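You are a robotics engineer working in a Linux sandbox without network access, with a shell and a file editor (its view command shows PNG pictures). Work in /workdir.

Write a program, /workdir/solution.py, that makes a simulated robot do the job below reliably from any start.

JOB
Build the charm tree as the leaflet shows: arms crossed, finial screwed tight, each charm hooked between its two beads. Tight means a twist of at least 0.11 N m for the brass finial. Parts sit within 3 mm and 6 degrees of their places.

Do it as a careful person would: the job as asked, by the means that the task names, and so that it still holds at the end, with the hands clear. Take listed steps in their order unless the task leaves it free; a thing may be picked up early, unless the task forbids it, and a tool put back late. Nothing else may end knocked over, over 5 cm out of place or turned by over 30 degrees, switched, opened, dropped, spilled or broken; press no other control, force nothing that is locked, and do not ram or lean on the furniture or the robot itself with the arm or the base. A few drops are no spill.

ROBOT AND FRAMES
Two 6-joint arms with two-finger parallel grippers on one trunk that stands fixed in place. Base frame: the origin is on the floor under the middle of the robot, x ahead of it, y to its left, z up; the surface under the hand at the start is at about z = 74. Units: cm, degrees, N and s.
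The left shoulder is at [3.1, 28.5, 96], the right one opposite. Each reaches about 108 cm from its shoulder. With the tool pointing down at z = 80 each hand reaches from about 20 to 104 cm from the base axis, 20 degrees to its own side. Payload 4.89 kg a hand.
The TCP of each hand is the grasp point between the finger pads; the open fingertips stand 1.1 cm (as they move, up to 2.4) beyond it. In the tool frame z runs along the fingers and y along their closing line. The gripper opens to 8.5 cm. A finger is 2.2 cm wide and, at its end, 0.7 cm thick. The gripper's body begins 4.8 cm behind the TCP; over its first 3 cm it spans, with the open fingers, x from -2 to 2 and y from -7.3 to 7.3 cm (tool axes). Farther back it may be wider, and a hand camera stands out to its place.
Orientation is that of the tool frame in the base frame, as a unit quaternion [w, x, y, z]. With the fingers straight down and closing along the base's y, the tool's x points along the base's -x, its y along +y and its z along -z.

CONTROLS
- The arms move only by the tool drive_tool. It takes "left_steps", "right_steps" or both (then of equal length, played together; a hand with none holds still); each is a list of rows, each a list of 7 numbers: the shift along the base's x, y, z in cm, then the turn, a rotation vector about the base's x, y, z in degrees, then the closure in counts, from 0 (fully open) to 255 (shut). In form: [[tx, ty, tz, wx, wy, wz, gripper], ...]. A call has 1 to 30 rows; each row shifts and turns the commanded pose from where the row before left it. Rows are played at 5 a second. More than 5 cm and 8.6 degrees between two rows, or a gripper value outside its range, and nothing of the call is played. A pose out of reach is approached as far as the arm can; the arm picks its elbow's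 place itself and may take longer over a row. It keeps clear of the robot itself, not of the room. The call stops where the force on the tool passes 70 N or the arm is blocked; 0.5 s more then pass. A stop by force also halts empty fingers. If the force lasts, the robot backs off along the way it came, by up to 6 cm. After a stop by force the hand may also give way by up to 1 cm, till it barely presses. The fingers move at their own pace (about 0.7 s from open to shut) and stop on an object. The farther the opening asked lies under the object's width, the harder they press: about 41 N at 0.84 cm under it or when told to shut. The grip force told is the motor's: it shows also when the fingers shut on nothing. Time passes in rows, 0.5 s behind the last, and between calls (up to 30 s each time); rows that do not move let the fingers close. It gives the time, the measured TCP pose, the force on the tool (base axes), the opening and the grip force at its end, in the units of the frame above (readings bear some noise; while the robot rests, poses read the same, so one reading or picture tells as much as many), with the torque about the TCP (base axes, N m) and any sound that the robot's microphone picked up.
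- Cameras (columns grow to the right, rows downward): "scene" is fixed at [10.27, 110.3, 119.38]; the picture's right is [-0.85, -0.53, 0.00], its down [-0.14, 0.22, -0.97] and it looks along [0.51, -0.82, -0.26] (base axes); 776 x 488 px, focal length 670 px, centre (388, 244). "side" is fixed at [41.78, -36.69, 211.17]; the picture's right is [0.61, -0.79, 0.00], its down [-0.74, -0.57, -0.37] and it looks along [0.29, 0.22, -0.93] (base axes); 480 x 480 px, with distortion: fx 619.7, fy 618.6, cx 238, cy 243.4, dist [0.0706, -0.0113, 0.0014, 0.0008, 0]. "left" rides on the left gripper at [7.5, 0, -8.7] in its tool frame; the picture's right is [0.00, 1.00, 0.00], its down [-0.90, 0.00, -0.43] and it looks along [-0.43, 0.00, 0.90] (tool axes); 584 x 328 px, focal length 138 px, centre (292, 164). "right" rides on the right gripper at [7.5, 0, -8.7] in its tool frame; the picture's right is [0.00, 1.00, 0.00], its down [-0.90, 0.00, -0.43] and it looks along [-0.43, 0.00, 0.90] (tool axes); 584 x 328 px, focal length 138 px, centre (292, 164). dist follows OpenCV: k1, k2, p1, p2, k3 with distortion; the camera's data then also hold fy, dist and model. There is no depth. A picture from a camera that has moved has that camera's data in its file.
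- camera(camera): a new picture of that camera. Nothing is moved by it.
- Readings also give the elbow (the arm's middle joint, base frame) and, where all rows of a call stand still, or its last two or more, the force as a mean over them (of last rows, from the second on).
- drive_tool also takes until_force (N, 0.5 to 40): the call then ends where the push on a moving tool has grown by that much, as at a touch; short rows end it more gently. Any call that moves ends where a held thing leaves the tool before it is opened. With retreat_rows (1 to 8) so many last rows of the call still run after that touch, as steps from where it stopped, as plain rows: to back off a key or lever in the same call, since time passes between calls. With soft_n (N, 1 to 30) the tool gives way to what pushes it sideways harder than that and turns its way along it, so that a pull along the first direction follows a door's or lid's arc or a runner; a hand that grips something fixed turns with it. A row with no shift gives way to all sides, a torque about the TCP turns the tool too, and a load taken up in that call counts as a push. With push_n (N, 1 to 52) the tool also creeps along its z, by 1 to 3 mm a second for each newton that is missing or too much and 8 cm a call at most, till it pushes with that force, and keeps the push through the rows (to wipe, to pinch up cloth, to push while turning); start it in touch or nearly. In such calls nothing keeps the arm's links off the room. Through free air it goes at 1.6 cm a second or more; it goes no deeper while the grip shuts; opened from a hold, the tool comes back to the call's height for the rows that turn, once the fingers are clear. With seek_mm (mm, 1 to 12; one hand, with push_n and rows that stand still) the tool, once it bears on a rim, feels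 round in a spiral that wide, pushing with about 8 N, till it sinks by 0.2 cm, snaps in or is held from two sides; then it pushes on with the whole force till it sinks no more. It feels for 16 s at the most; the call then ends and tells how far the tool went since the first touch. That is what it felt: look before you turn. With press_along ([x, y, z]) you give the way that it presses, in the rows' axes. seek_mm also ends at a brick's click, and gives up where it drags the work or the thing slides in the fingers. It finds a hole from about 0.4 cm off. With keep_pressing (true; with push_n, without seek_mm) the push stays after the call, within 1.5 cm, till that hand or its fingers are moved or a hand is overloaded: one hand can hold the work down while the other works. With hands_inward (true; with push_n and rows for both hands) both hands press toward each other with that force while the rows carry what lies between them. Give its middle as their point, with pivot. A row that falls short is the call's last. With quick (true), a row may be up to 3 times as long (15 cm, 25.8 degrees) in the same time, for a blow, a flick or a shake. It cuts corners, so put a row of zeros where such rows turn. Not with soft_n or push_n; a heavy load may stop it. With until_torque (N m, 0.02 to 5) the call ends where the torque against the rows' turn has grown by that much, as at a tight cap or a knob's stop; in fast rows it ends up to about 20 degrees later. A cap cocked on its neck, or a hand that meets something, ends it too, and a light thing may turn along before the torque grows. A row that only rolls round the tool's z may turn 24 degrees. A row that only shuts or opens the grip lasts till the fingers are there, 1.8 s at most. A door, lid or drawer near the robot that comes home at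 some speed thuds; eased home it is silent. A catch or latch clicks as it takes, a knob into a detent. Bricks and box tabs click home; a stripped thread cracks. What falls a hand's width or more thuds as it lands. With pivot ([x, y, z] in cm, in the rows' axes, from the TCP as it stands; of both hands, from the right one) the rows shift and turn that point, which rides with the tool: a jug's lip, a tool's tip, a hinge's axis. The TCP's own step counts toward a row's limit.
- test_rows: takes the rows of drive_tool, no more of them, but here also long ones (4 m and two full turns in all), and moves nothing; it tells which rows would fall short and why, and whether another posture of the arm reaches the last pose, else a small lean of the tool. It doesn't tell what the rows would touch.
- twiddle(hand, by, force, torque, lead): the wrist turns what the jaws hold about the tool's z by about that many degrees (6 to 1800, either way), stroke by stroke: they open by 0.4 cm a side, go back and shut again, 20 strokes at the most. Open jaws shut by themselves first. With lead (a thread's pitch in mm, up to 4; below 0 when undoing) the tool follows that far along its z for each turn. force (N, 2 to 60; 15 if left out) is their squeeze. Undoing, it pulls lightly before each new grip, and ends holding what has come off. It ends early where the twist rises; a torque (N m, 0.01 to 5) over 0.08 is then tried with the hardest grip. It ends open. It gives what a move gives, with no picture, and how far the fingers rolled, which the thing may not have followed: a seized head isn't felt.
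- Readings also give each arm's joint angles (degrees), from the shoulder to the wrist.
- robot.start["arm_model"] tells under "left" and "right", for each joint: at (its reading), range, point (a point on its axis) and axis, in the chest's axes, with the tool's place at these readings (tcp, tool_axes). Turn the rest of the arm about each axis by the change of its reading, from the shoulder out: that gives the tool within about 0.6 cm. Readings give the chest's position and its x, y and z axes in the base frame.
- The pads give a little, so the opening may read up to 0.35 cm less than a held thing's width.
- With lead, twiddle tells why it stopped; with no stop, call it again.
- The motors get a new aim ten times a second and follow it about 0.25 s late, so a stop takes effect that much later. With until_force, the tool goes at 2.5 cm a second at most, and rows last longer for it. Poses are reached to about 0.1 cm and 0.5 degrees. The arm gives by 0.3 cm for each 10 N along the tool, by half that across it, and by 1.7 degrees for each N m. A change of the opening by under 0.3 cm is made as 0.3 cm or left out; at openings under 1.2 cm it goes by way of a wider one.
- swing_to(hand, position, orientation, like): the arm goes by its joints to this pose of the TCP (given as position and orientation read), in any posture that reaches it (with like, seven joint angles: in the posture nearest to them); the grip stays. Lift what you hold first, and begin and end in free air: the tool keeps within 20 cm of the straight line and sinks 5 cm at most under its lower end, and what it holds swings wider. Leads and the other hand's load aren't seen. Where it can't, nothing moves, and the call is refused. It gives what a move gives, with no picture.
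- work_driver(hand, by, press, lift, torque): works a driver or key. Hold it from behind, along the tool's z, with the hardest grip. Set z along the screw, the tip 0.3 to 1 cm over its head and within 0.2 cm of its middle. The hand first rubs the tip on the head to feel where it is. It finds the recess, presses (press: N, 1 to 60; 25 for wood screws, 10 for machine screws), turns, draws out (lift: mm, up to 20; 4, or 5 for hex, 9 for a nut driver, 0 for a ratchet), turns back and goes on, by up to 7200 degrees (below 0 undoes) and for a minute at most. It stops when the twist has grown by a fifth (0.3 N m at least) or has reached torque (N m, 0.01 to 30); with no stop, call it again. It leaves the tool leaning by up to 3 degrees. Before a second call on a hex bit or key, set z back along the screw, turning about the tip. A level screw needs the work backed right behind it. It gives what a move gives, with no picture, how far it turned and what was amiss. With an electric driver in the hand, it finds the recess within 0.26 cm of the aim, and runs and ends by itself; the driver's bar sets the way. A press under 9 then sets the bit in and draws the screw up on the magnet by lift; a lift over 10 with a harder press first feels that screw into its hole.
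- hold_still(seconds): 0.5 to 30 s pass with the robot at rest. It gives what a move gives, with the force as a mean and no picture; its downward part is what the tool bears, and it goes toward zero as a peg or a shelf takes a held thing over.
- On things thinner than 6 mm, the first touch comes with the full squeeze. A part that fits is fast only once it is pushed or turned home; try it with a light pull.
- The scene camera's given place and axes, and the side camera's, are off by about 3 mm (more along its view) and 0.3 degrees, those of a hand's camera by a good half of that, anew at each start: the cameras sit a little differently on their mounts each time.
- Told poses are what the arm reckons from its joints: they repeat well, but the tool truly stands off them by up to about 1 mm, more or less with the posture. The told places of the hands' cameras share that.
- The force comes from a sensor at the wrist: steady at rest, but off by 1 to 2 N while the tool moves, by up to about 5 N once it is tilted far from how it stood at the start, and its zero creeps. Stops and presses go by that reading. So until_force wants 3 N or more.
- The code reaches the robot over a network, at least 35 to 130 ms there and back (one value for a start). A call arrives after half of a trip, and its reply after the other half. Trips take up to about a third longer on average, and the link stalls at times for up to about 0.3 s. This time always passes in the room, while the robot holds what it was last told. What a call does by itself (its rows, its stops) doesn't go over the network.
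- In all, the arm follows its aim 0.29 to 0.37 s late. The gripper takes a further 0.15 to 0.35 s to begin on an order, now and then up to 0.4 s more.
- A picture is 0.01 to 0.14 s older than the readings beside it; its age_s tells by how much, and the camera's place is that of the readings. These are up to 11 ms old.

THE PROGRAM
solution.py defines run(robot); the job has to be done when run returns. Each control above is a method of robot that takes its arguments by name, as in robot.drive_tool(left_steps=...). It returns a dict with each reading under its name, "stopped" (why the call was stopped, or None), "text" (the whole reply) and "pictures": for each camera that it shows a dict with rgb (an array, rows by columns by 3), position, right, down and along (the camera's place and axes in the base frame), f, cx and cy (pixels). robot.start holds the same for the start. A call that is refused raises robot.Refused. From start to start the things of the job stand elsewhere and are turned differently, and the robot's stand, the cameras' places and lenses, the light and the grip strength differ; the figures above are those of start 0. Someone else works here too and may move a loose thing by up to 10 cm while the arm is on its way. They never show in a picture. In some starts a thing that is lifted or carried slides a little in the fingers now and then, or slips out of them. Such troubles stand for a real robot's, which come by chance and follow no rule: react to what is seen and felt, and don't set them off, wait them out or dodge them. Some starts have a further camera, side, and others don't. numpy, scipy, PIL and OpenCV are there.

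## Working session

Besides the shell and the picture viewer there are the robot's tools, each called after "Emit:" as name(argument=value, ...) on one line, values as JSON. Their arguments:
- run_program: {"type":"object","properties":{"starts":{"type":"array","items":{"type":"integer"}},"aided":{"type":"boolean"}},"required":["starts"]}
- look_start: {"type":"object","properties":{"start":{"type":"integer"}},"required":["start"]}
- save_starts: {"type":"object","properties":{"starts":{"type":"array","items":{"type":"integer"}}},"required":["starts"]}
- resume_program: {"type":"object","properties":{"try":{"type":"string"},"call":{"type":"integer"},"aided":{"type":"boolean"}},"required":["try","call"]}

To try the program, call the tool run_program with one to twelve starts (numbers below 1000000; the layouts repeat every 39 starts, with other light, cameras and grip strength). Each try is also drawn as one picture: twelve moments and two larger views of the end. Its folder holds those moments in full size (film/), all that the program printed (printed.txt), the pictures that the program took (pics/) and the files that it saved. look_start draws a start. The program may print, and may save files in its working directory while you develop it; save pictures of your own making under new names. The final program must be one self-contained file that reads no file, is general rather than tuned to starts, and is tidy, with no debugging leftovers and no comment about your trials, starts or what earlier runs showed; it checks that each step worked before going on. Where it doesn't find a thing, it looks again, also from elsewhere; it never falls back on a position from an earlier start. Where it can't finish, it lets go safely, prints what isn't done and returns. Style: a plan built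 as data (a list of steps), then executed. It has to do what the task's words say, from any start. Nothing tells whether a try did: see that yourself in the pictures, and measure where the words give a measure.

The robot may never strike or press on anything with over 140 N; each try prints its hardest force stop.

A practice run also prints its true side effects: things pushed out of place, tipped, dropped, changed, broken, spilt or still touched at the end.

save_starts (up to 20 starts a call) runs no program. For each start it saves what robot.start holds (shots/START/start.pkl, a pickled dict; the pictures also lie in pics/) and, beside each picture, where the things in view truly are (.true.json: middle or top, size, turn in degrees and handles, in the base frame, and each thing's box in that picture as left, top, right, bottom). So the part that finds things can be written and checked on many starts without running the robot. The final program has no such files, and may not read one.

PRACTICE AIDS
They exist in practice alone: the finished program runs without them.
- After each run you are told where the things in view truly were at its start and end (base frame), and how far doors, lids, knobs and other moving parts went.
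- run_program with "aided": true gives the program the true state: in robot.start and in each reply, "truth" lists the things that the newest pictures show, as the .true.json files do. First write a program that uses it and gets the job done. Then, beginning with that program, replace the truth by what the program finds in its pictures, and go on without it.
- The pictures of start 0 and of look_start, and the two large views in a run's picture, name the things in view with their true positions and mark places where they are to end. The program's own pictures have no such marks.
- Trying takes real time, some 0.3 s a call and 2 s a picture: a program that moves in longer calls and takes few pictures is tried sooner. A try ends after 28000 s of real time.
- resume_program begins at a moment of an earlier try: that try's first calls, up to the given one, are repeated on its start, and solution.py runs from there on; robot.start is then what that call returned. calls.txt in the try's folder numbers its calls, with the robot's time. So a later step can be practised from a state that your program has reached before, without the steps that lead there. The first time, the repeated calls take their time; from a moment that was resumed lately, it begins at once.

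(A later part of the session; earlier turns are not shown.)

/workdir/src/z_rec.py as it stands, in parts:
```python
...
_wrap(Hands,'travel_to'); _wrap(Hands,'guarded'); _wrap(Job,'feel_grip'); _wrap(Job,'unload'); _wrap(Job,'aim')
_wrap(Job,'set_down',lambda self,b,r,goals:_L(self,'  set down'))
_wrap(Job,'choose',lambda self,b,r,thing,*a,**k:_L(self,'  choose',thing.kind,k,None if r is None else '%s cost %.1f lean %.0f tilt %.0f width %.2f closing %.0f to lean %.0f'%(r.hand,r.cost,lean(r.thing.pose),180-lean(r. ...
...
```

Emit:
run_program(starts=[5026,401,408,415,422,429], aided=true)

```text
start 5026: the program ran to its end; ended at 884 s after 314 calls; force stops 0; side effects: none; picture: runs/035_start5026/film.png
truly, at the start (base frame, cm): round black foot middle [72.3, 7.7, 75.8], turned 96.0 degrees; red mast middle [98.2, 18.2, 85.8], turned -62.0 degrees; beaded arm middle [66.2, 39.4, 74.7], turned -109.0 degrees; beaded arm middle [78.1, 35.2, 74.7], turned -84.0 degrees; red spacer middle [93.9, 28.2, 76.0], turned 1.0 degrees; yellow pouch charm middle [82.0, -9.6, 79.9], turned -84.0 degrees; yellow pouch charm middle [76.0, -18.4, 79.9], turned -84.0 degrees; red ball charm middle [68.1, -11.2, 79.9], turned -84.0 degrees; red ball charm middle [89.0, -8.9, 79.9], turned -84.0 degrees; green pouch charm middle [82.9, -17.6, 79.9], turned -84.0 degrees; green pouch charm middle [75.1, -10.4, 79.9], turned -84.0 degrees; blue ball charm middle [69.0, -19.2, 79.9], turned -84.0 degrees; blue ball charm middle [89.9, -16.8, 79.9], turned -84.0 degrees; brass finial middle [84.6, 40.8, 75.7], turned -117.0 degrees; charm block middle [79.0, -14.0, 75.5], turned -84.0 degrees
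truly, at the end (base frame, cm): round black foot middle [70.9, 7.3, 75.8], turned 135.0 degrees; red mast middle [71.0, 7.3, 86.8], turned -135.0 degrees; beaded arm middle [70.9, 7.4, 96.2], turned -136.0 degrees; beaded arm middle [70.9, 7.3, 90.8], turned -45.0 degrees; red spacer middle [70.9, 7.3, 93.5], turned -15.0 degrees; yellow pouch charm middle [75.0, 3.3, 85.9], turned 45.0 degrees; yellow pouch charm middle [67.1, 11.4, 85.9], turned 45.0 degrees; red ball charm middle [63.2, 15.4, 85.9], turned 45.0 degrees; red ball charm middle [78.9, -0.6, 85.9], turned 45.0 degrees; green pouch charm middle [75.0, 11.1, 91.3], turned -45.0 degrees; green pouch charm middle [67.0, 3.3, 91.3], turned -45.0 degrees; blue ball charm middle [62.9, -0.6, 91.3], turned -45.0 degrees; blue ball charm middle [78.9, 15.0, 91.3], turned -45.0 degrees; brass finial middle [71.0, 7.3, 98.6], turned -176.0 degrees
The charm tree is built.

start 401: the program crashed; ended at 758 s after 246 calls; force stops 0; side effects: none; picture: runs/035_start401/film.png
truly, at the start (base frame, cm): round black foot middle [77.8, -3.7, 75.8], turned -5.0 degrees; red mast middle [97.3, 14.3, 85.8], turned -107.0 degrees; beaded arm middle [67.5, 28.0, 74.7], turned -98.0 degrees; beaded arm middle [73.9, 27.3, 74.7], turned -89.0 degrees; red spacer middle [79.3, 32.7, 76.0], turned -8.0 degrees; yellow pouch charm middle [81.2, -25.6, 79.9], turned -99.0 degrees; yellow pouch charm middle [73.0, -32.4, 79.9], turned -99.0 degrees; red ball charm middle [67.4, -23.4, 79.9], turned -99.0 degrees; red ball charm middle [88.1, -26.7, 79.9], turned -99.0 degrees; green pouch charm middle [80.0, -33.5, 79.9], turned -99.0 degrees; green pouch charm middle [74.3, -24.5, 79.9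], turned -99.0 degrees; blue ball charm middle [66.1, -31.3, 79.9], turned -99.0 degrees; blue ball charm middle [86.9, -34.6, 79.9], turned -99.0 degrees; brass finial middle [96.4, 31.9, 75.7], turned -103.0 degrees; charm block middle [77.1, -29.0, 75.5], turned -99.0 degrees; mast block middle [97.3, 14.3, 75.3], turned -107.0 degrees
truly, at the end (base frame, cm): round black foot middle [75.4, 0.0, 75.8], turned -45.0 degrees; red mast middle [75.4, 0.0, 86.8], turned -135.0 degrees; beaded arm middle [75.4, 0.0, 96.2], turned -136.0 degrees; beaded arm middle [75.4, 0.0, 90.8], turned -45.0 degrees; red spacer middle [75.4, 0.0, 93.5], turned -39.0 degrees; yellow pouch charm middle [68.4, 23.7, 75.8], turned 51.0 degrees; yellow pouch charm middle [71.5, 3.9, 85.9], turned 45.0 degrees; red ball charm middle [67.4, -23.4, 79.9], turned -99.0 degrees; red ball charm middle [88.1, -26.7, 79.9], turned -99.0 degrees; green pouch charm middle [80.0, -33.5, 79.9], turned -99.0 degrees; green pouch charm middle [74.3, -24.5, 79.9], turned -99.0 degrees; blue ball charm middle [66.1, -31.3, 79.9], turned -99.0 degrees; blue ball charm middle [86.9, -34.6, 79.9], turned -99.0 degrees; brass finial middle [75.4, 0.0, 98.6], turned 178.0 degrees; mast block middle [97.3, 14.3, 75.3], turned -107.0 degrees
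second yellow charm: the yellow charm has slipped out
Traceback (most recent call last):
  File "solution.py", line 2068, in run
    _run(_Robot(robot)); print('real %.0f'%(_time.time()-_t0),file=_log,flush=True)
    ~~~~^^^^^^^^^^^^^^^
  File "solution.py", line 1987, in run
    job.carry_out()
    ~~~~~~~~~~~~~^^
  File "solution.py", line 1935, in carry_out
    self.undone()[0].action(self, self.undone()[0])
    ~~~~~~~~~~~~~~~~~~~~~~~^^^^^^^^^^^^^^^^^^^^^^^^
  File "solution.py", line 2050, in act
    try: step.action(self,s)
         ~~~~~~~~~~~^^^^^^^^
  File "solution.py", line 1850, in hang
    self.build_in(step, self.hook)
    ~~~~~~~~~~~~~^^^^^^^^^^^^^^^^^
  File "solution.py", line 1808, in build_in
    self.fetch(step, self.frame(step.on))
    ~~~~~~~~~~^^^^^^^^^^^^^^^^^^^^^^^^^^^
  File "solution.py", line 1735, in fetch
    if not (any(self.move(thing, self.bench.stopovers(thing, self.site, goals, way)) for thing in things)
            ~~~^^^^^^^^^^^^^^^^^^^^^^^^^^^^^^^^^^^^^^^^^^^^^^^^^^^^^^^^^^^^^^^^^^^^^^^^^^^^^^^^^^^^^^^^^^
  File "solution.py", line 1735, in <genexpr>
    if not (any(self.move(thing, self.bench.stopovers(thing, self.site, goals, way)) for thing in things)
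                ~~~~~~~~~^^^^^^^^^^^^^^^^^^^^^^^^^^^^^^^^^^^^^^^^^^^^^^^^^^^^^^^^^^^
  File "solution.py", line 2099, in _move
    if self.draw_out(thing):
       ~~~~~~~~~~~~~^^^^^^^
  File "solution.py", line 2023, in new
    try: r=old(self,*a,**k)
           ~~~^^^^^^^^^^^^^
  File "solution.py", line 1719, in draw_out
    self.set_down(goals, until_force=BUMP)
    ~~~~~~~~~~~~~^^^^^^^^^^^^^^^^^^^^^^^^^
  File "solution.py", line 2026, in new
    if after: after(self,b,r,*a,**k)
              ~~~~~^^^^^^^^^^^^^^^^^
TypeError: <lambda>() got an unexpected keyword argument 'until_force'

start 408: the program crashed; ended at 896 s after 307 calls; force stops 0; side effects: none; picture: runs/035_start408/film.png
truly, at the start (base frame, cm): round black foot middle [70.3, 7.6, 75.8], turned -175.0 degrees; red mast middle [97.6, 18.1, 85.8], turned -111.0 degrees; beaded arm middle [67.6, 36.8, 74.7], turned -96.0 degrees; beaded arm middle [75.2, 32.7, 74.7], turned -94.0 degrees; red spacer middle [89.9, 33.7, 76.0], turned 6.0 degrees; yellow pouch charm middle [82.4, -5.8, 79.9], turned -94.0 degrees; yellow pouch charm middle [74.9, -13.3, 79.9], turned -94.0 degrees; red ball charm middle [68.4, -4.9, 79.9], turned -94.0 degrees; red ball charm middle [89.4, -6.2, 79.9], turned -94.0 degrees; green pouch charm middle [81.9, -13.7, 79.9], turned -94.0 degrees; green pouch charm middle [75.4, -5.3, 79.9], turned -94.0 degrees; blue ball charm middle [67.9, -12.9, 79.9], turned -94.0 degrees; blue ball charm middle [88.8, -14.2, 79.9], turned -94.0 degrees; brass finial middle [96.9, 41.4, 75.7], turned -73.0 degrees; charm block middle [78.6, -9.5, 75.5], turned -94.0 degrees; mast block middle [97.6, 18.1, 75.3], turned -111.0 degrees
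truly, at the end (base frame, cm): round black foot middle [68.0, 9.1, 75.8], turned -135.0 degrees; red mast middle [67.9, 9.1, 86.8], turned -135.0 degrees; beaded arm middle [67.9, 9.1, 96.2], turned -135.0 degrees; beaded arm middle [67.9, 9.1, 90.8], turned -45.0 degrees; red spacer middle [67.9, 9.1, 93.5], turned -9.0 degrees; yellow pouch charm middle [72.0, 5.2, 85.9], turned 45.0 degrees; yellow pouch charm middle [64.1, 13.2, 85.9], turned 45.0 degrees; red ball charm middle [60.2, 17.1, 85.9], turned 45.0 degrees; red ball charm middle [67.8, -28.4, 79.5], turned -90.0 degrees; green pouch charm middle [81.9, -13.7, 79.9], turned -94.0 degrees; green pouch charm middle [75.4, -5.3, 79.9], turned -94.0 degrees; blue ball charm middle [67.9, -12.9, 79.9], turned -94.0 degrees; blue ball charm middle [88.8, -14.2, 79.9], turned -94.0 degrees; brass finial middle [67.9, 9.1, 98.6], turned 151.0 degrees; charm block middle [78.6, -9.5, 75.5], turned -94.0 degrees; leaflet middle [109.4, -23.4, 87.3], turned -101.0 degrees
lower arm: the arm is not where it should be
second red charm: the red charm has slipped out
Traceback (most recent call last):
  File "solution.py", line 2068, in run
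    _run(_Robot(robot)); print('real %.0f'%(_time.time()-_t0),file=_log,flush=True)
    ~~~~^^^^^^^^^^^^^^^
  File "solution.py", line 1987, in run
    job.carry_out()
    ~~~~~~~~~~~~~^^
  File "solution.py", line 1935, in carry_out
    self.undone()[0].action(self, self.undone()[0])
    ~~~~~~~~~~~~~~~~~~~~~~~^^^^^^^^^^^^^^^^^^^^^^^^
  File "solution.py", line 2050, in act
    try: step.action(self,s)
         ~~~~~~~~~~~^^^^^^^^
  File "solution.py", line 1850, in hang
    self.build_in(step, self.hook)
    ~~~~~~~~~~~~~^^^^^^^^^^^^^^^^^
  File "solution.py", line 1808, in build_in
    self.fetch(step, self.frame(step.on))
    ~~~~~~~~~~^^^^^^^^^^^^^^^^^^^^^^^^^^^
  File "solution.py", line 1735, in fetch
    if not (any(self.move(thing, self.bench.stopovers(thing, self.site, goals, way)) for thing in things)
            ~~~^^^^^^^^^^^^^^^^^^^^^^^^^^^^^^^^^^^^^^^^^^^^^^^^^^^^^^^^^^^^^^^^^^^^^^^^^^^^^^^^^^^^^^^^^^
  File "solution.py", line 1735, in <genexpr>
    if not (any(self.move(thing, self.bench.stopovers(thing, self.site, goals, way)) for thing in things)
                ~~~~~~~~~^^^^^^^^^^^^^^^^^^^^^^^^^^^^^^^^^^^^^^^^^^^^^^^^^^^^^^^^^^^
  File "solution.py", line 2099, in _move
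    if self.draw_out(thing):
       ~~~~~~~~~~~~~^^^^^^^
  File "solution.py", line 2023, in new
    try: r=old(self,*a,**k)
           ~~~^^^^^^^^^^^^^
  File "solution.py", line 1719, in draw_out
    self.set_down(goals, until_force=BUMP)
    ~~~~~~~~~~~~~^^^^^^^^^^^^^^^^^^^^^^^^^
  File "solution.py", line 2026, in new
    if after: after(self,b,r,*a,**k)
              ~~~~~^^^^^^^^^^^^^^^^^
TypeError: <lambda>() got an unexpected keyword argument 'until_force'

start 415: the program crashed; ended at 790 s after 252 calls; force stops 0; side effects: none; picture: runs/035_start415/film.png
truly, at the start (base frame, cm): round black foot middle [77.1, 3.7, 75.8], turned -77.0 degrees; red mast middle [103.7, 23.4, 85.8], turned -62.0 degrees; beaded arm middle [65.6, 35.1, 74.7], turned -102.0 degrees; beaded arm middle [77.2, 26.6, 74.7], turned -113.0 degrees; red spacer middle [89.5, 10.8, 76.0], turned -125.0 degrees; yellow pouch charm middle [81.9, -15.2, 79.9], turned -81.0 degrees; yellow pouch charm middle [76.2, -24.2, 79.9], turned -81.0 degrees; red ball charm middle [68.1, -17.3, 79.9], turned -81.0 degrees; red ball charm middle [88.8, -14.1, 79.9], turned -81.0 degrees; green pouch charm middle [83.1, -23.1, 79.9], turned -81.0 degrees; green pouch charm middle [75.0, -16.3, 79.9], turned -81.0 degrees; blue ball charm middle [69.3, -25.2, 79.9], turned -81.0 degrees; blue ball charm middle [90.0, -22.1, 79.9], turned -81.0 degrees; brass finial middle [87.8, 40.7, 75.7], turned -88.0 degrees; charm block middle [79.1, -19.7, 75.5], turned -81.0 degrees
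truly, at the end (base frame, cm): round black foot middle [72.3, 3.1, 75.8], turned -45.0 degrees; red mast middle [72.3, 3.1, 86.8], turned -134.0 degrees; beaded arm middle [72.3, 3.1, 90.8], turned -45.0 degrees; beaded arm middle [72.3, 3.1, 96.2], turned -135.0 degrees; red spacer middle [72.3, 3.1, 93.5], turned -139.0 degrees; yellow pouch charm middle [66.9, 28.2, 76.4], turned -72.0 degrees; yellow pouch charm middle [68.4, 7.1, 85.9], turned 45.0 degrees; red ball charm middle [68.1, -17.3, 79.9], turned -81.0 degrees; red ball charm middle [88.8, -14.1, 79.9], turned -81.0 degrees; green pouch charm middle [83.1, -23.1, 79.9], turned -81.0 degrees; green pouch charm middle [75.0, -16.2, 79.9], turned -81.0 degrees; blue ball charm middle [69.3, -25.2, 79.9], turned -81.0 degrees; blue ball charm middle [90.0, -22.1, 79.9], turned -81.0 degrees; brass finial middle [72.3, 3.1, 98.6], turned -158.0 degrees; mast block middle [103.7, 23.4, 75.3], turned -62.0 degrees
second yellow charm: the yellow charm has slipped out
Traceback (most recent call last):
  File "solution.py", line 2068, in run
    _run(_Robot(robot)); print('real %.0f'%(_time.time()-_t0),file=_log,flush=True)
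    ~~~~^^^^^^^^^^^^^^^
  File "solution.py", line 1987, in run
    job.carry_out()
    ~~~~~~~~~~~~~^^
  File "solution.py", line 1935, in carry_out
    self.undone()[0].action(self, self.undone()[0])
    ~~~~~~~~~~~~~~~~~~~~~~~^^^^^^^^^^^^^^^^^^^^^^^^
  File "solution.py", line 2050, in act
    try: step.action(self,s)
         ~~~~~~~~~~~^^^^^^^^
  File "solution.py", line 1850, in hang
    self.build_in(step, self.hook)
    ~~~~~~~~~~~~~^^^^^^^^^^^^^^^^^
  File "solution.py", line 1808, in build_in
    self.fetch(step, self.frame(step.on))
    ~~~~~~~~~~^^^^^^^^^^^^^^^^^^^^^^^^^^^
  File "solution.py", line 1735, in fetch
    if not (any(self.move(thing, self.bench.stopovers(thing, self.site, goals, way)) for thing in things)
            ~~~^^^^^^^^^^^^^^^^^^^^^^^^^^^^^^^^^^^^^^^^^^^^^^^^^^^^^^^^^^^^^^^^^^^^^^^^^^^^^^^^^^^^^^^^^^
  File "solution.py", line 1735, in <genexpr>
    if not (any(self.move(thing, self.bench.stopovers(thing, self.site, goals, way)) for thing in things)
                ~~~~~~~~~^^^^^^^^^^^^^^^^^^^^^^^^^^^^^^^^^^^^^^^^^^^^^^^^^^^^^^^^^^^
  File "solution.py", line 2099, in _move
    if self.draw_out(thing):
       ~~~~~~~~~~~~~^^^^^^^
  File "solution.py", line 2023, in new
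    try: r=old(self,*a,**k)
           ~~~^^^^^^^^^^^^^
  File "solution.py", line 1719, in draw_out
    self.set_down(goals, until_force=BUMP)
    ~~~~~~~~~~~~~^^^^^^^^^^^^^^^^^^^^^^^^^
  File "solution.py", line 2026, in new
    if after: after(self,b,r,*a,**k)
              ~~~~~^^^^^^^^^^^^^^^^^
TypeError: <lambda>() got an unexpected keyword argument 'until_force'

start 422: the program ran to its end; ended at 1566 s after 531 calls; force stops 0; side effects: tree yellow0 on the floor; picture: runs/035_start422/film.png
truly, at the start (base frame, cm): round black foot middle [90.5, 10.1, 75.8], turned -174.0 degrees; red mast middle [82.6, 24.4, 85.8], turned -97.0 degrees; beaded arm middle [67.4, 28.2, 74.7], turned -96.0 degrees; beaded arm middle [73.8, 25.6, 74.7], turned -89.0 degrees; red spacer middle [93.7, 31.5, 76.0], turned -16.0 degrees; yellow pouch charm middle [82.7, -14.9, 79.9], turned -123.0 degrees; yellow pouch charm middle [72.4, -17.8, 79.9], turned -123.0 degrees; red ball charm middle [70.9, -7.2, 79.9], turned -123.0 degrees; red ball charm middle [88.5, -18.7, 79.9], turned -123.0 degrees; green pouch charm middle [78.3, -21.6, 79.9], turned -123.0 degrees; green pouch charm middle [76.8, -11.1, 79.9], turned -123.0 degrees; blue ball charm middle [66.6, -13.9, 79.9], turned -123.0 degrees; blue ball charm middle [84.2, -25.4, 79.9], turned -123.0 degrees; brass finial middle [86.4, 37.0, 75.7], turned -178.0 degrees; mast block middle [82.6, 24.4, 75.3], turned -97.0 degrees; charm block middle [77.6, -16.3, 75.5], turned -123.0 degrees
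truly, at the end (base frame, cm): round black foot middle [72.5, 4.5, 75.8], turned 135.0 degrees; red mast middle [72.4, 4.5, 86.8], turned -135.0 degrees; beaded arm middle [72.4, 4.5, 96.2], turned -136.0 degrees; beaded arm middle [72.4, 4.5, 90.8], turned -46.0 degrees; red spacer middle [72.4, 4.5, 93.5], turned -32.0 degrees; yellow pouch charm middle [57.2, 24.1, 1.7], turned -90.0 degrees; yellow pouch charm middle [68.6, 8.6, 85.9], turned 44.0 degrees; red ball charm middle [70.9, -7.3, 79.9], turned -124.0 degrees; red ball charm middle [88.5, -18.7, 79.9], turned -123.0 degrees; green pouch charm middle [78.3, -21.6, 79.9], turned -123.0 degrees; green pouch charm middle [76.8, -11.0, 79.9], turned -123.0 degrees; blue ball charm middle [66.6, -13.9, 79.9], turned -123.0 degrees; blue ball charm middle [84.2, -25.4, 79.9], turned -123.0 degrees; brass finial middle [72.4, 4.5, 98.6], turned 118.0 degrees
second yellow charm: the yellow charm has slipped out
second yellow charm: the yellow charm has turned in the fingers
second yellow charm: no yellow charm is seen that can be brought to its place
second yellow charm: no yellow charm is seen that can be brought to its place
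second yellow charm: no yellow charm is seen that can be brought to its place
second yellow charm: no yellow charm is seen that can be brought to its place
Not done: second yellow charm, first red charm, second red charm, first green charm, second green charm, first blue charm, second blue charm, inspection

start 429: the program crashed; ended at 800 s after 263 calls; force stops 0; side effects: none; picture: runs/035_start429/film.png
truly, at the start (base frame, cm): round black foot middle [82.2, -1.1, 75.8], turned -90.0 degrees; red mast middle [87.4, 13.2, 85.8], turned -62.0 degrees; beaded arm middle [69.3, 27.1, 74.7], turned -95.0 degrees; beaded arm middle [84.3, 32.4, 74.7], turned -104.0 degrees; red spacer middle [78.8, 12.2, 76.0], turned 34.0 degrees; yellow pouch charm middle [78.1, -14.2, 79.9], turned -83.0 degrees; yellow pouch charm middle [72.1, -23.0, 79.9], turned -83.0 degrees; red ball charm middle [64.2, -15.8, 79.9], turned -83.0 degrees; red ball charm middle [85.1, -13.3, 79.9], turned -83.0 degrees; green pouch charm middle [79.1, -22.1, 79.9], turned -83.0 degrees; green pouch charm middle [71.2, -15.0, 79.9], turned -83.0 degrees; blue ball charm middle [65.2, -23.8, 79.9], turned -83.0 degrees; blue ball charm middle [86.0, -21.3, 79.9], turned -83.0 degrees; brass finial middle [103.8, 29.1, 75.7], turned -91.0 degrees; charm block middle [75.1, -18.6, 75.5], turned -83.0 degrees; mast block middle [87.4, 13.2, 75.3], turned -62.0 degrees
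truly, at the end (base frame, cm): round black foot middle [71.0, 0.1, 75.8], turned -45.0 degrees; red mast middle [71.0, 0.1, 86.8], turned -44.0 degrees; beaded arm middle [71.0, 0.0, 90.8], turned -44.0 degrees; beaded arm middle [71.0, 0.0, 96.2], turned -135.0 degrees; red spacer middle [71.0, 0.0, 93.5], turned 17.0 degrees; yellow pouch charm middle [66.6, 25.2, 76.3], turned -76.0 degrees; yellow pouch charm middle [67.1, 4.0, 85.9], turned 46.0 degrees; red ball charm middle [64.2, -15.8, 79.9], turned -83.0 degrees; red ball charm middle [85.1, -13.3, 79.9], turned -83.0 degrees; green pouch charm middle [79.1, -22.1, 79.9], turned -83.0 degrees; green pouch charm middle [71.2, -15.0, 79.9], turned -83.0 degrees; blue ball charm middle [65.2, -23.8, 79.9], turned -83.0 degrees; blue ball charm middle [86.0, -21.3, 79.9], turned -83.0 degrees; brass finial middle [71.0, 0.1, 98.6], turned 143.0 degrees; mast block middle [87.4, 13.2, 75.3], turned -62.0 degrees
upper arm: the arm is not where it should be
second yellow charm: the yellow charm has slipped out
Traceback (most recent call last):
  File "solution.py", line 2068, in run
    _run(_Robot(robot)); print('real %.0f'%(_time.time()-_t0),file=_log,flush=True)
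    ~~~~^^^^^^^^^^^^^^^
  File "solution.py", line 1987, in run
    job.carry_out()
    ~~~~~~~~~~~~~^^
  File "solution.py", line 1935, in carry_out
    self.undone()[0].action(self, self.undone()[0])
    ~~~~~~~~~~~~~~~~~~~~~~~^^^^^^^^^^^^^^^^^^^^^^^^
  File "solution.py", line 2050, in act
    try: step.action(self,s)
         ~~~~~~~~~~~^^^^^^^^
  File "solution.py", line 1850, in hang
    self.build_in(step, self.hook)
    ~~~~~~~~~~~~~^^^^^^^^^^^^^^^^^
  File "solution.py", line 1808, in build_in
    self.fetch(step, self.frame(step.on))
    ~~~~~~~~~~^^^^^^^^^^^^^^^^^^^^^^^^^^^
  File "solution.py", line 1735, in fetch
    if not (any(self.move(thing, self.bench.stopovers(thing, self.site, goals, way)) for thing in things)
            ~~~^^^^^^^^^^^^^^^^^^^^^^^^^^^^^^^^^^^^^^^^^^^^^^^^^^^^^^^^^^^^^^^^^^^^^^^^^^^^^^^^^^^^^^^^^^
  File "solution.py", line 1735, in <genexpr>
    if not (any(self.move(thing, self.bench.stopovers(thing, self.site, goals, way)) for thing in things)
                ~~~~~~~~~^^^^^^^^^^^^^^^^^^^^^^^^^^^^^^^^^^^^^^^^^^^^^^^^^^^^^^^^^^^
  File "solution.py", line 2099, in _move
    if self.draw_out(thing):
       ~~~~~~~~~~~~~^^^^^^^
  File "solution.py", line 2023, in new
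    try: r=old(self,*a,**k)
           ~~~^^^^^^^^^^^^^
  File "solution.py", line 1719, in draw_out
    self.set_down(goals, until_force=BUMP)
    ~~~~~~~~~~~~~^^^^^^^^^^^^^^^^^^^^^^^^^
  File "solution.py", line 2026, in new
    if after: after(self,b,r,*a,**k)
              ~~~~~^^^^^^^^^^^^^^^^^
TypeError: <lambda>() got an unexpected keyword argument 'until_force'
```

```bash
cd /workdir && sed -i "s/_wrap(Job,'set_down',lambda self,b,r,goals:/_wrap(Job,'set_down',lambda self,b,r,goals,**k:/" src/z_rec.py && for s in 5026 401 408 415 422 429; do echo "=== $s"; awk '/DROP|SETBACK|FAILED|DRAW/{p=1} p' runs/035_start$s/log.txt | grep -v "look v\|locate" | cut -c1-190 | head -34; done
```

```text
=== 5026
=== 401
 560.8 c184 DROP yellow charm travel 1 1 (76.5 -6.8 96.0)
 565.6 c186 !! FAILED second yellow charm the yellow charm has slipped out
 667.4 c224   study True loose (76.5 -13.8 78.5) (77.0 -14.0 75.9) yellow charm err (0.04 -0.12 -0.01) yaw -0.2 lean 101.4/101 match 0.60
 667.4 c224 survey 16 things; tree 7 [] ['yellow charm']
 667.4 c224 == STEP second yellow charm real 1040
 667.4 c224   choose yellow charm {} None 0.0s
 667.4 c224 == DRAW 1.9 lean 101 yellow charm err (0.04 -0.12 -0.01) yaw -0.2 lean 101.4/101
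 667.4 c224   choose yellow charm {'held': Hold(hand='right', thing=<<run_path>.Thing object at 0x7f0a543104b0>, grip=Grip(pose=array([[ 0.21315339, -0.86292789, -0.45817147,  0.91857269],
       [ 0.40880672,  0.50469691, -0.76036708,  1.52659201],
       [ 0.88737968, -0.02522876,  0.46034857, -0.87977832],
       [ 0.        ,  0.        ,  0.        ,  1.        ]]), width=np.float64(1.9), cost=2.033333333333333, askew=0), seen=None)} right cost 12.3 lean 101 tilt 16 width 1.90 closing 91 to 
 689.8 c232   seen (-0.05 -0.03 0.03 -0.01 0.06 0.14) match 0.40 yellow charm err (-0.06 -0.04 -0.01) yaw -1.2 lean 101.4/102
 689.8 c232   grasp 1.9 1.96 1.3
 689.8 c232   choose yellow charm {'held': Hold(hand='right', thing=<<run_path>.Thing object at 0x7f0a543104b0>, grip=Grip(pose=array([[ 0.21315339, -0.86292789, -0.45817147,  0.86952751],
       [ 0.40880672,  0.50469691, -0.76036708,  1.43854407],
       [ 0.88737968, -0.02522876,  0.46034857, -0.96361406],
       [ 0.        ,  0.        ,  0.        ,  1.        ]]), width=1.96, cost=0, askew=0), seen=array([[ 0.21477095,  0.40678796,  0.88791722,  0.03016248],
       [-0.8625173 ,  0.50550624, -0.02296406, -0.0323331 ],
       [-0.4581892 , -0.76091195,  0.45942971,  1.96729749],
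       [ 0.        ,  0.        ,  0.        ,  1.        ]]))} right cost 10.2 lean 101 tilt 16 width 1.96 closing 91 to lean 101 3.1s
 731.0 c235   seen (0.00 0.00 0.00 0.00 0.00 0.00) match 0.48 yellow charm err (0.05 -0.09 0.04) yaw 0.3 lean 101.5/102
 731.0 c235   gauge (0.00 0.00 0.00) turn -0.0 before yellow charm err (0.05 -0.09 0.04) yaw 0.3 lean 101.5/102 after yellow charm err (0.05 -0.09 0.04) yaw 0.3 lean 101.5/102
 757.5 c246   study True loose (67.7 24.0 75.9) (67.5 24.3 76.0) yellow charm err (-0.04 -0.02 0.02) yaw -0.1 lean 97.5/97 match 0.47
=== 408
 147.4 c066 SETBACK in grasp the arm is not where it should be
 147.4 c066 SETBACK in take the arm is not where it should be
 147.4 c066 !! FAILED lower arm the arm is not where it should be
 208.7 c090   study False loose (75.2 32.9 74.7) (80.0 33.5 73.4) arm err (-0.28 5.54 -1.33) yaw 2.9 lean 106.5/0 match 0.08
 233.6 c097   study True loose (80.0 28.0 74.7) (80.3 28.0 74.7) arm err (-0.01 0.05 0.00) yaw 0.1 lean 0.0/0 match 0.51
 233.6 c097 survey 16 things; tree 2 [] []
 233.6 c097 == STEP lower arm real 550
 233.6 c097   choose arm {} left cost 1.2 lean 0 tilt 0 width 2.60 closing 90 to lean 0 0.2s
 247.6 c105   seen (-0.02 -0.05 -0.09 0.04 -0.08 -0.13) match 0.55 arm err (0.05 0.10 0.00) yaw -0.1 lean 0.0/0
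 247.6 c105   grasp 2.6 2.6 2.0
 249.9 c107   seen (0.00 0.00 0.00 0.00 0.00 0.00) match 0.76 arm err (-0.01 0.16 0.07) yaw -0.3 lean 0.0/0
 249.9 c107   gauge (0.00 0.00 0.00) turn 0.0 before arm err (-0.01 0.16 0.07) yaw -0.3 lean 0.0/0 after arm err (-0.01 0.16 0.07) yaw -0.3 lean 0.0/0
 249.9 c107   took arm left 2.6 F (0.1 0.1 -0.3)
 249.9 c107   choose arm {'held': Hold(hand='left', thing=<<run_path>.Thing object at 0x7fc6787e82f0>, grip=Grip(pose=array([[ 1.00000000e+00, -1.22241501e-16, -1.22552975e-16,
        -5.51477506e-02],
       [-1.21944513e-16, -1.00000000e+00, -2.32186709e-20,
         1.36925455e-17],
       [-1.22593236e-16,  8.51835577e-20, -1.00000000e+00,
         2.54000000e+00],
       [ 0.00000000e+00,  0.00000000e+00,  0.00000000e+00,
         1.00000000e+00]]), width=2.6, cost=0, askew=0), seen=array([[ 9.99996633e-01, -2.19039067e-03,  1.39140798e-03,
         3.35117041e-02],
       [-2.19141499e-03, -9.99997329e-01,  7.35081664e-04,
        -4.94649760e-02],
       [ 1.38979414e-03, -7.38128341e-04, -9.99998762e-01,
         2.44989292e+00],
       [ 0.00000000e+00,  0.00000000e+00,  0.00000000e+00,
         1.00000000e+00]]))} left cost 1.2 lean 0 tilt 0 width 2.60 closing 90 to lean 0 0.2s
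 253.3 c109   seen (-0.03 0.04 0.02 -0.02 0.25 0.15) match 0.60 arm err (-0.15 0.10 0.03) yaw -0.5 lean 0.5/0
 253.3 c109   gauge (0.05 0.01 -0.02) turn 0.3 before arm err (-0.15 0.10 0.03) yaw -0.5 lean 0.5/0 after arm err (-0.10 0.11 0.01) yaw -0.7 lean 0.6/0
 268.2 c114   fitted True (0.06 -0.02 0.54) F (0.2 0.0 0.5)
 273.4 c117 == STEP spacer real 582
 273.4 c117   choose spacer {} left cost 1.1 lean 0 tilt 0 width 2.40 closing 90 to lean 0 1.3s
 288.3 c125   seen (-0.00 0.01 -0.09 -0.00 -0.01 -0.01) match 0.63 spacer err (0.06 -0.04 0.00) yaw 0.0 lean 0.0/0
=== 415
 559.3 c185 DROP yellow charm travel 1 1 (73.4 -3.8 95.9)
 564.4 c187 !! FAILED second yellow charm the yellow charm has slipped out
 679.9 c228   study True loose (75.0 -7.9 75.9) (74.9 -8.5 76.1) yellow charm err (-0.06 -0.04 0.06) yaw 1.0 lean 69.8/70 match 0.51
 679.9 c228 survey 16 things; tree 7 [] ['yellow charm']
 679.9 c228 == STEP second yellow charm real 1056
 679.9 c228   choose yellow charm {} None 0.1s
 679.9 c228 == DRAW None lean 70 yellow charm err (-0.06 -0.04 0.06) yaw 1.0 lean 69.8/70
 679.9 c228   choose yellow charm {'held': Hold(hand='right', thing=<<run_path>.Thing object at 0x7fbe633f09f0>, grip=Grip(pose=array([[-0.01047686, -0.95972383, -0.28074974,  0.51938701],
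       [-0.60832264,  0.22895055, -0.7599508 ,  1.40590897],
       [ 0.79362069,  0.16282452, -0.58622041, -4.81549223],
       [ 0.        ,  0.        ,  0.        ,  1.        ]]), width=np.float64(4.0), cost=0.03333333333333333, askew=0), seen=None)} right cost 9.6 lean 70 tilt 16 width 4.00 closing 81 to 
 714.7 c238   seen (-0.02 0.02 -0.03 -0.04 0.06 0.09) match 0.29 yellow charm err (0.01 -0.08 0.06) yaw 1.2 lean 69.8/70
 714.7 c238   grasp 4.0 3.92 1.3
 714.7 c238   choose yellow charm {'held': Hold(hand='right', thing=<<run_path>.Thing object at 0x7fbe633f09f0>, grip=Grip(pose=array([[-0.01047686, -0.95972383, -0.28074974,  0.53027893],
       [-0.60832264,  0.22895055, -0.7599508 ,  1.39558625],
       [ 0.79362069,  0.16282452, -0.58622041, -4.73677787],
       [ 0.        ,  0.        ,  0.        ,  1.        ]]), width=3.92, cost=0, askew=0), seen=array([[-0.00928599, -0.60947384,  0.7927518 ,  4.58949861],
       [-0.95992885,  0.2274942 ,  0.1636551 ,  0.9789355 ],
       [-0.28008994, -0.75946562, -0.58716403, -1.59333949],
       [ 0.        ,  0.        ,  0.        ,  1.        ]]))} right cost 9.6 lean 70 tilt 16 width 3.92 closing 81 to lean 70 4.9s
 761.4 c241   seen (0.00 0.00 0.00 0.00 0.00 0.00) match 0.43 yellow charm err (-0.09 -0.04 0.05) yaw 1.3 lean 69.9/70
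 761.4 c241   gauge (0.00 0.00 0.00) turn 0.0 before yellow charm err (-0.09 -0.04 0.05) yaw 1.3 lean 69.9/70 after yellow charm err (-0.09 -0.04 0.05) yaw 1.3 lean 69.9/70
 765.6 c243   stop: stopped in row 9 (right hand): FORCE | [] ('(1.6 -1.7 0.9)', '(62.72 27.30 78.00)', 3.92)
 789.6 c252   study True loose (67.8 28.5 76.1) (67.9 28.4 76.2) yellow charm err (0.04 -0.04 0.09) yaw 1.2 lean 70.8/70 match 0.47
=== 422
 558.4 c184 DROP yellow charm travel 1 1 (73.4 -2.3 96.0)
 563.5 c186 !! FAILED second yellow charm the yellow charm has slipped out
 675.7 c225   study True loose (79.7 -5.2 75.9) (79.7 -5.6 76.0) yellow charm err (0.01 -0.15 -0.07) yaw 0.2 lean 70.5/70 match 0.50
 675.7 c225 survey 16 things; tree 7 [] ['yellow charm']
 675.7 c225 == STEP second yellow charm real 1069
 675.7 c225   choose yellow charm {} None 0.0s
 675.7 c225 == DRAW 1.9 lean 70 yellow charm err (0.01 -0.15 -0.07) yaw 0.2 lean 70.5/70
 675.7 c225   choose yellow charm {'held': Hold(hand='right', thing=<<run_path>.Thing object at 0x7f87199e49f0>, grip=Grip(pose=array([[ 0.0619426 , -0.92446479,  0.37620203, -0.69597375],
       [-0.38325982,  0.3259971 ,  0.86419778, -1.59876589],
       [-0.92156119, -0.19771377, -0.3341171 ,  0.61811663],
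       [ 0.        ,  0.        ,  0.        ,  1.        ]]), width=np.float64(1.9), cost=2.5, askew=0), seen=None)} right cost 12.5 lean 70 tilt 0 width 1.90 closing 101 to lean 70 0.7s
 703.3 c234   seen (-0.03 -0.01 -0.13 0.01 -0.36 -0.03) match 0.06 yellow charm err (0.76 0.61 -0.07) yaw -10.4 lean 70.5/70
 703.3 c234   grasp 1.9 1.97 1.3
 703.3 c234   choose yellow charm {'held': Hold(hand='right', thing=<<run_path>.Thing object at 0x7f87199e49f0>, grip=Grip(pose=array([[ 0.0619426 , -0.92446479,  0.37620203, -0.69730419],
       [-0.38325982,  0.3259971 ,  0.86419778, -1.59235491],
       [-0.92156119, -0.19771377, -0.3341171 ,  0.63490815],
       [ 0.        ,  0.        ,  0.        ,  1.        ]]), width=1.97, cost=0, askew=0), seen=array([[ 0.05906404, -0.38852027, -0.91954523, -0.0083106 ],
       [-0.92457456,  0.32603302, -0.19714044, -0.01414644],
       [ 0.37639517,  0.86183204, -0.33995913,  1.72139654],
       [ 0.        ,  0.        ,  0.        ,  1.        ]]))} right cost 10.0 lean 70 tilt 0 width 1.97 closing 101 to lean 70 0.8s
 726.0 c236   seen (0.00 0.00 0.00 0.00 0.00 0.00) match 0.08 yellow charm err (0.21 0.93 -0.04) yaw -11.2 lean 70.3/69
 726.0 c236 SETBACK in gauge_grip the yellow charm has turned in the fingers
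 726.0 c236 SETBACK in set_down the yellow charm has turned in the fingers
 726.0 c236 SETBACK in draw_out the yellow charm has turned in the fingers
 726.0 c236 !! FAILED second yellow charm the yellow charm has turned in the fingers
 727.7 c237   choose yellow charm {'held': Hold(hand='right', thing=<<run_path>.Thing object at 0x7f87199e49f0>, grip=Grip(pose=array([[ 0.0619426 , -0.92446479,  0.37620203, -0.69730419],
       [-0.38325982,  0.3259971 ,  0.86419778, -1.59235491],
       [-0.92156119, -0.19771377, -0.3341171 ,  0.63490815],
       [ 0.        ,  0.        ,  0.        ,  1.        ]]), width=1.97, cost=0, askew=0), seen=array([[ 0.05906404, -0.38852027, -0.91954523, -0.0083106 ],
       [-0.92457456,  0.32603302, -0.19714044, -0.01414644],
       [ 0.37639517,  0.86183204, -0.33995913,  1.72139654],
       [ 0.        ,  0.        ,  0.        ,  1.        ]]))} right cost 1.9 lean 70 tilt 0 width 1.97 closing 101 to lean 0 4.0s
 744.3 c240   seen (0.00 0.00 0.00 0.00 0.00 0.00) match 0.07 yellow charm err (-0.54 0.73 -0.19) yaw 2.7 lean 0.5/13
 744.3 c240 SETBACK in gauge_grip the yellow charm has turned in the fingers
=== 429
 212.8 c099 SETBACK in grasp the arm is not where it should be
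 212.8 c099 SETBACK in take the arm is not where it should be
 212.8 c099 !! FAILED upper arm the arm is not where it should be
 269.4 c123   study True loose (84.2 32.4 74.7) (89.3 32.3 74.8) arm err (-0.10 -0.24 0.12) yaw -0.7 lean 1.6/0 match 0.39
 269.4 c123 survey 16 things; tree 4 [] []
 269.4 c123 == STEP upper arm real 546
 269.4 c123   choose arm {} left cost 1.2 lean 2 tilt 2 width 2.60 closing 90 to lean 0 0.3s
 290.5 c132   seen (-0.00 0.05 0.11 -0.03 -1.03 0.10) match 0.46 arm err (0.05 -0.01 0.12) yaw -0.5 lean 1.6/0
 290.5 c132   grasp 2.6 2.6 2.0
 292.8 c134   seen (0.00 0.00 0.00 0.00 0.00 0.00) match 0.73 arm err (-0.01 -0.02 0.15) yaw -0.5 lean 1.6/0
 292.8 c134   gauge (0.00 0.00 0.00) turn 0.0 before arm err (-0.01 -0.02 0.15) yaw -0.5 lean 1.6/0 after arm err (-0.01 -0.02 0.15) yaw -0.5 lean 1.6/0
 292.8 c134   took arm left 2.6 F (1.1 -0.2 -0.3)
 292.8 c134   choose arm {'held': Hold(hand='left', thing=<<run_path>.Thing object at 0x7f98f8d03c50>, grip=Grip(pose=array([[ 1.00000000e+00, -1.22179453e-16, -1.22567054e-16,
        -9.62103504e-03],
       [-1.22238557e-16, -1.00000000e+00,  3.71165791e-20,
         1.50560248e-17],
       [-1.25322634e-16,  1.55086443e-20, -1.00000000e+00,
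         2.59823522e+00],
       [ 0.00000000e+00,  0.00000000e+00,  0.00000000e+00,
         1.00000000e+00]]), width=2.6, cost=0, askew=0), seen=array([[ 9.99837719e-01,  1.79305277e-03,  1.79254062e-02,
         9.22474992e-03],
       [ 1.80390407e-03, -9.99998199e-01, -5.89207503e-04,
         4.52656829e-02],
       [ 1.79243174e-02,  6.21447599e-04, -9.99839153e-01,
         2.70721285e+00],
       [ 0.00000000e+00,  0.00000000e+00,  0.00000000e+00,
         1.00000000e+00]]))} left cost 1.2 lean 2 tilt 2 width 2.60 closing 90 to lean 0 0.3s
 297.5 c136   seen (0.00 0.00 0.00 0.00 0.00 0.00) match 0.66 arm err (-0.07 -0.03 0.15) yaw 0.3 lean 0.2/2
 297.5 c136   gauge (0.00 0.00 0.00) turn 0.0 before arm err (-0.07 -0.03 0.15) yaw 0.3 lean 0.2/2 after arm err (-0.07 -0.03 0.15) yaw 0.3 lean 0.2/2
 308.5 c140   stop: stopped in row 29 (left hand): FORCE | [] ('(0.6 0.0 0.4)', '(70.96 0.12 95.65)', 2.6)
 308.5 c140   fitted True (0.08 0.02 0.15) F (0.6 0.0 0.4)
 313.7 c143 == STEP finial real 581
 313.7 c143   choose finial {} left cost 2.4 lean 0 tilt 35 width 2.95 closing 90 to lean 0 0.7s
 328.1 c151   seen (-0.06 0.03 0.08 -0.01 0.00 -0.01) match 0.39 finial err (-0.02 0.14 0.00) yaw 0.0 lean 0.0/0
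```

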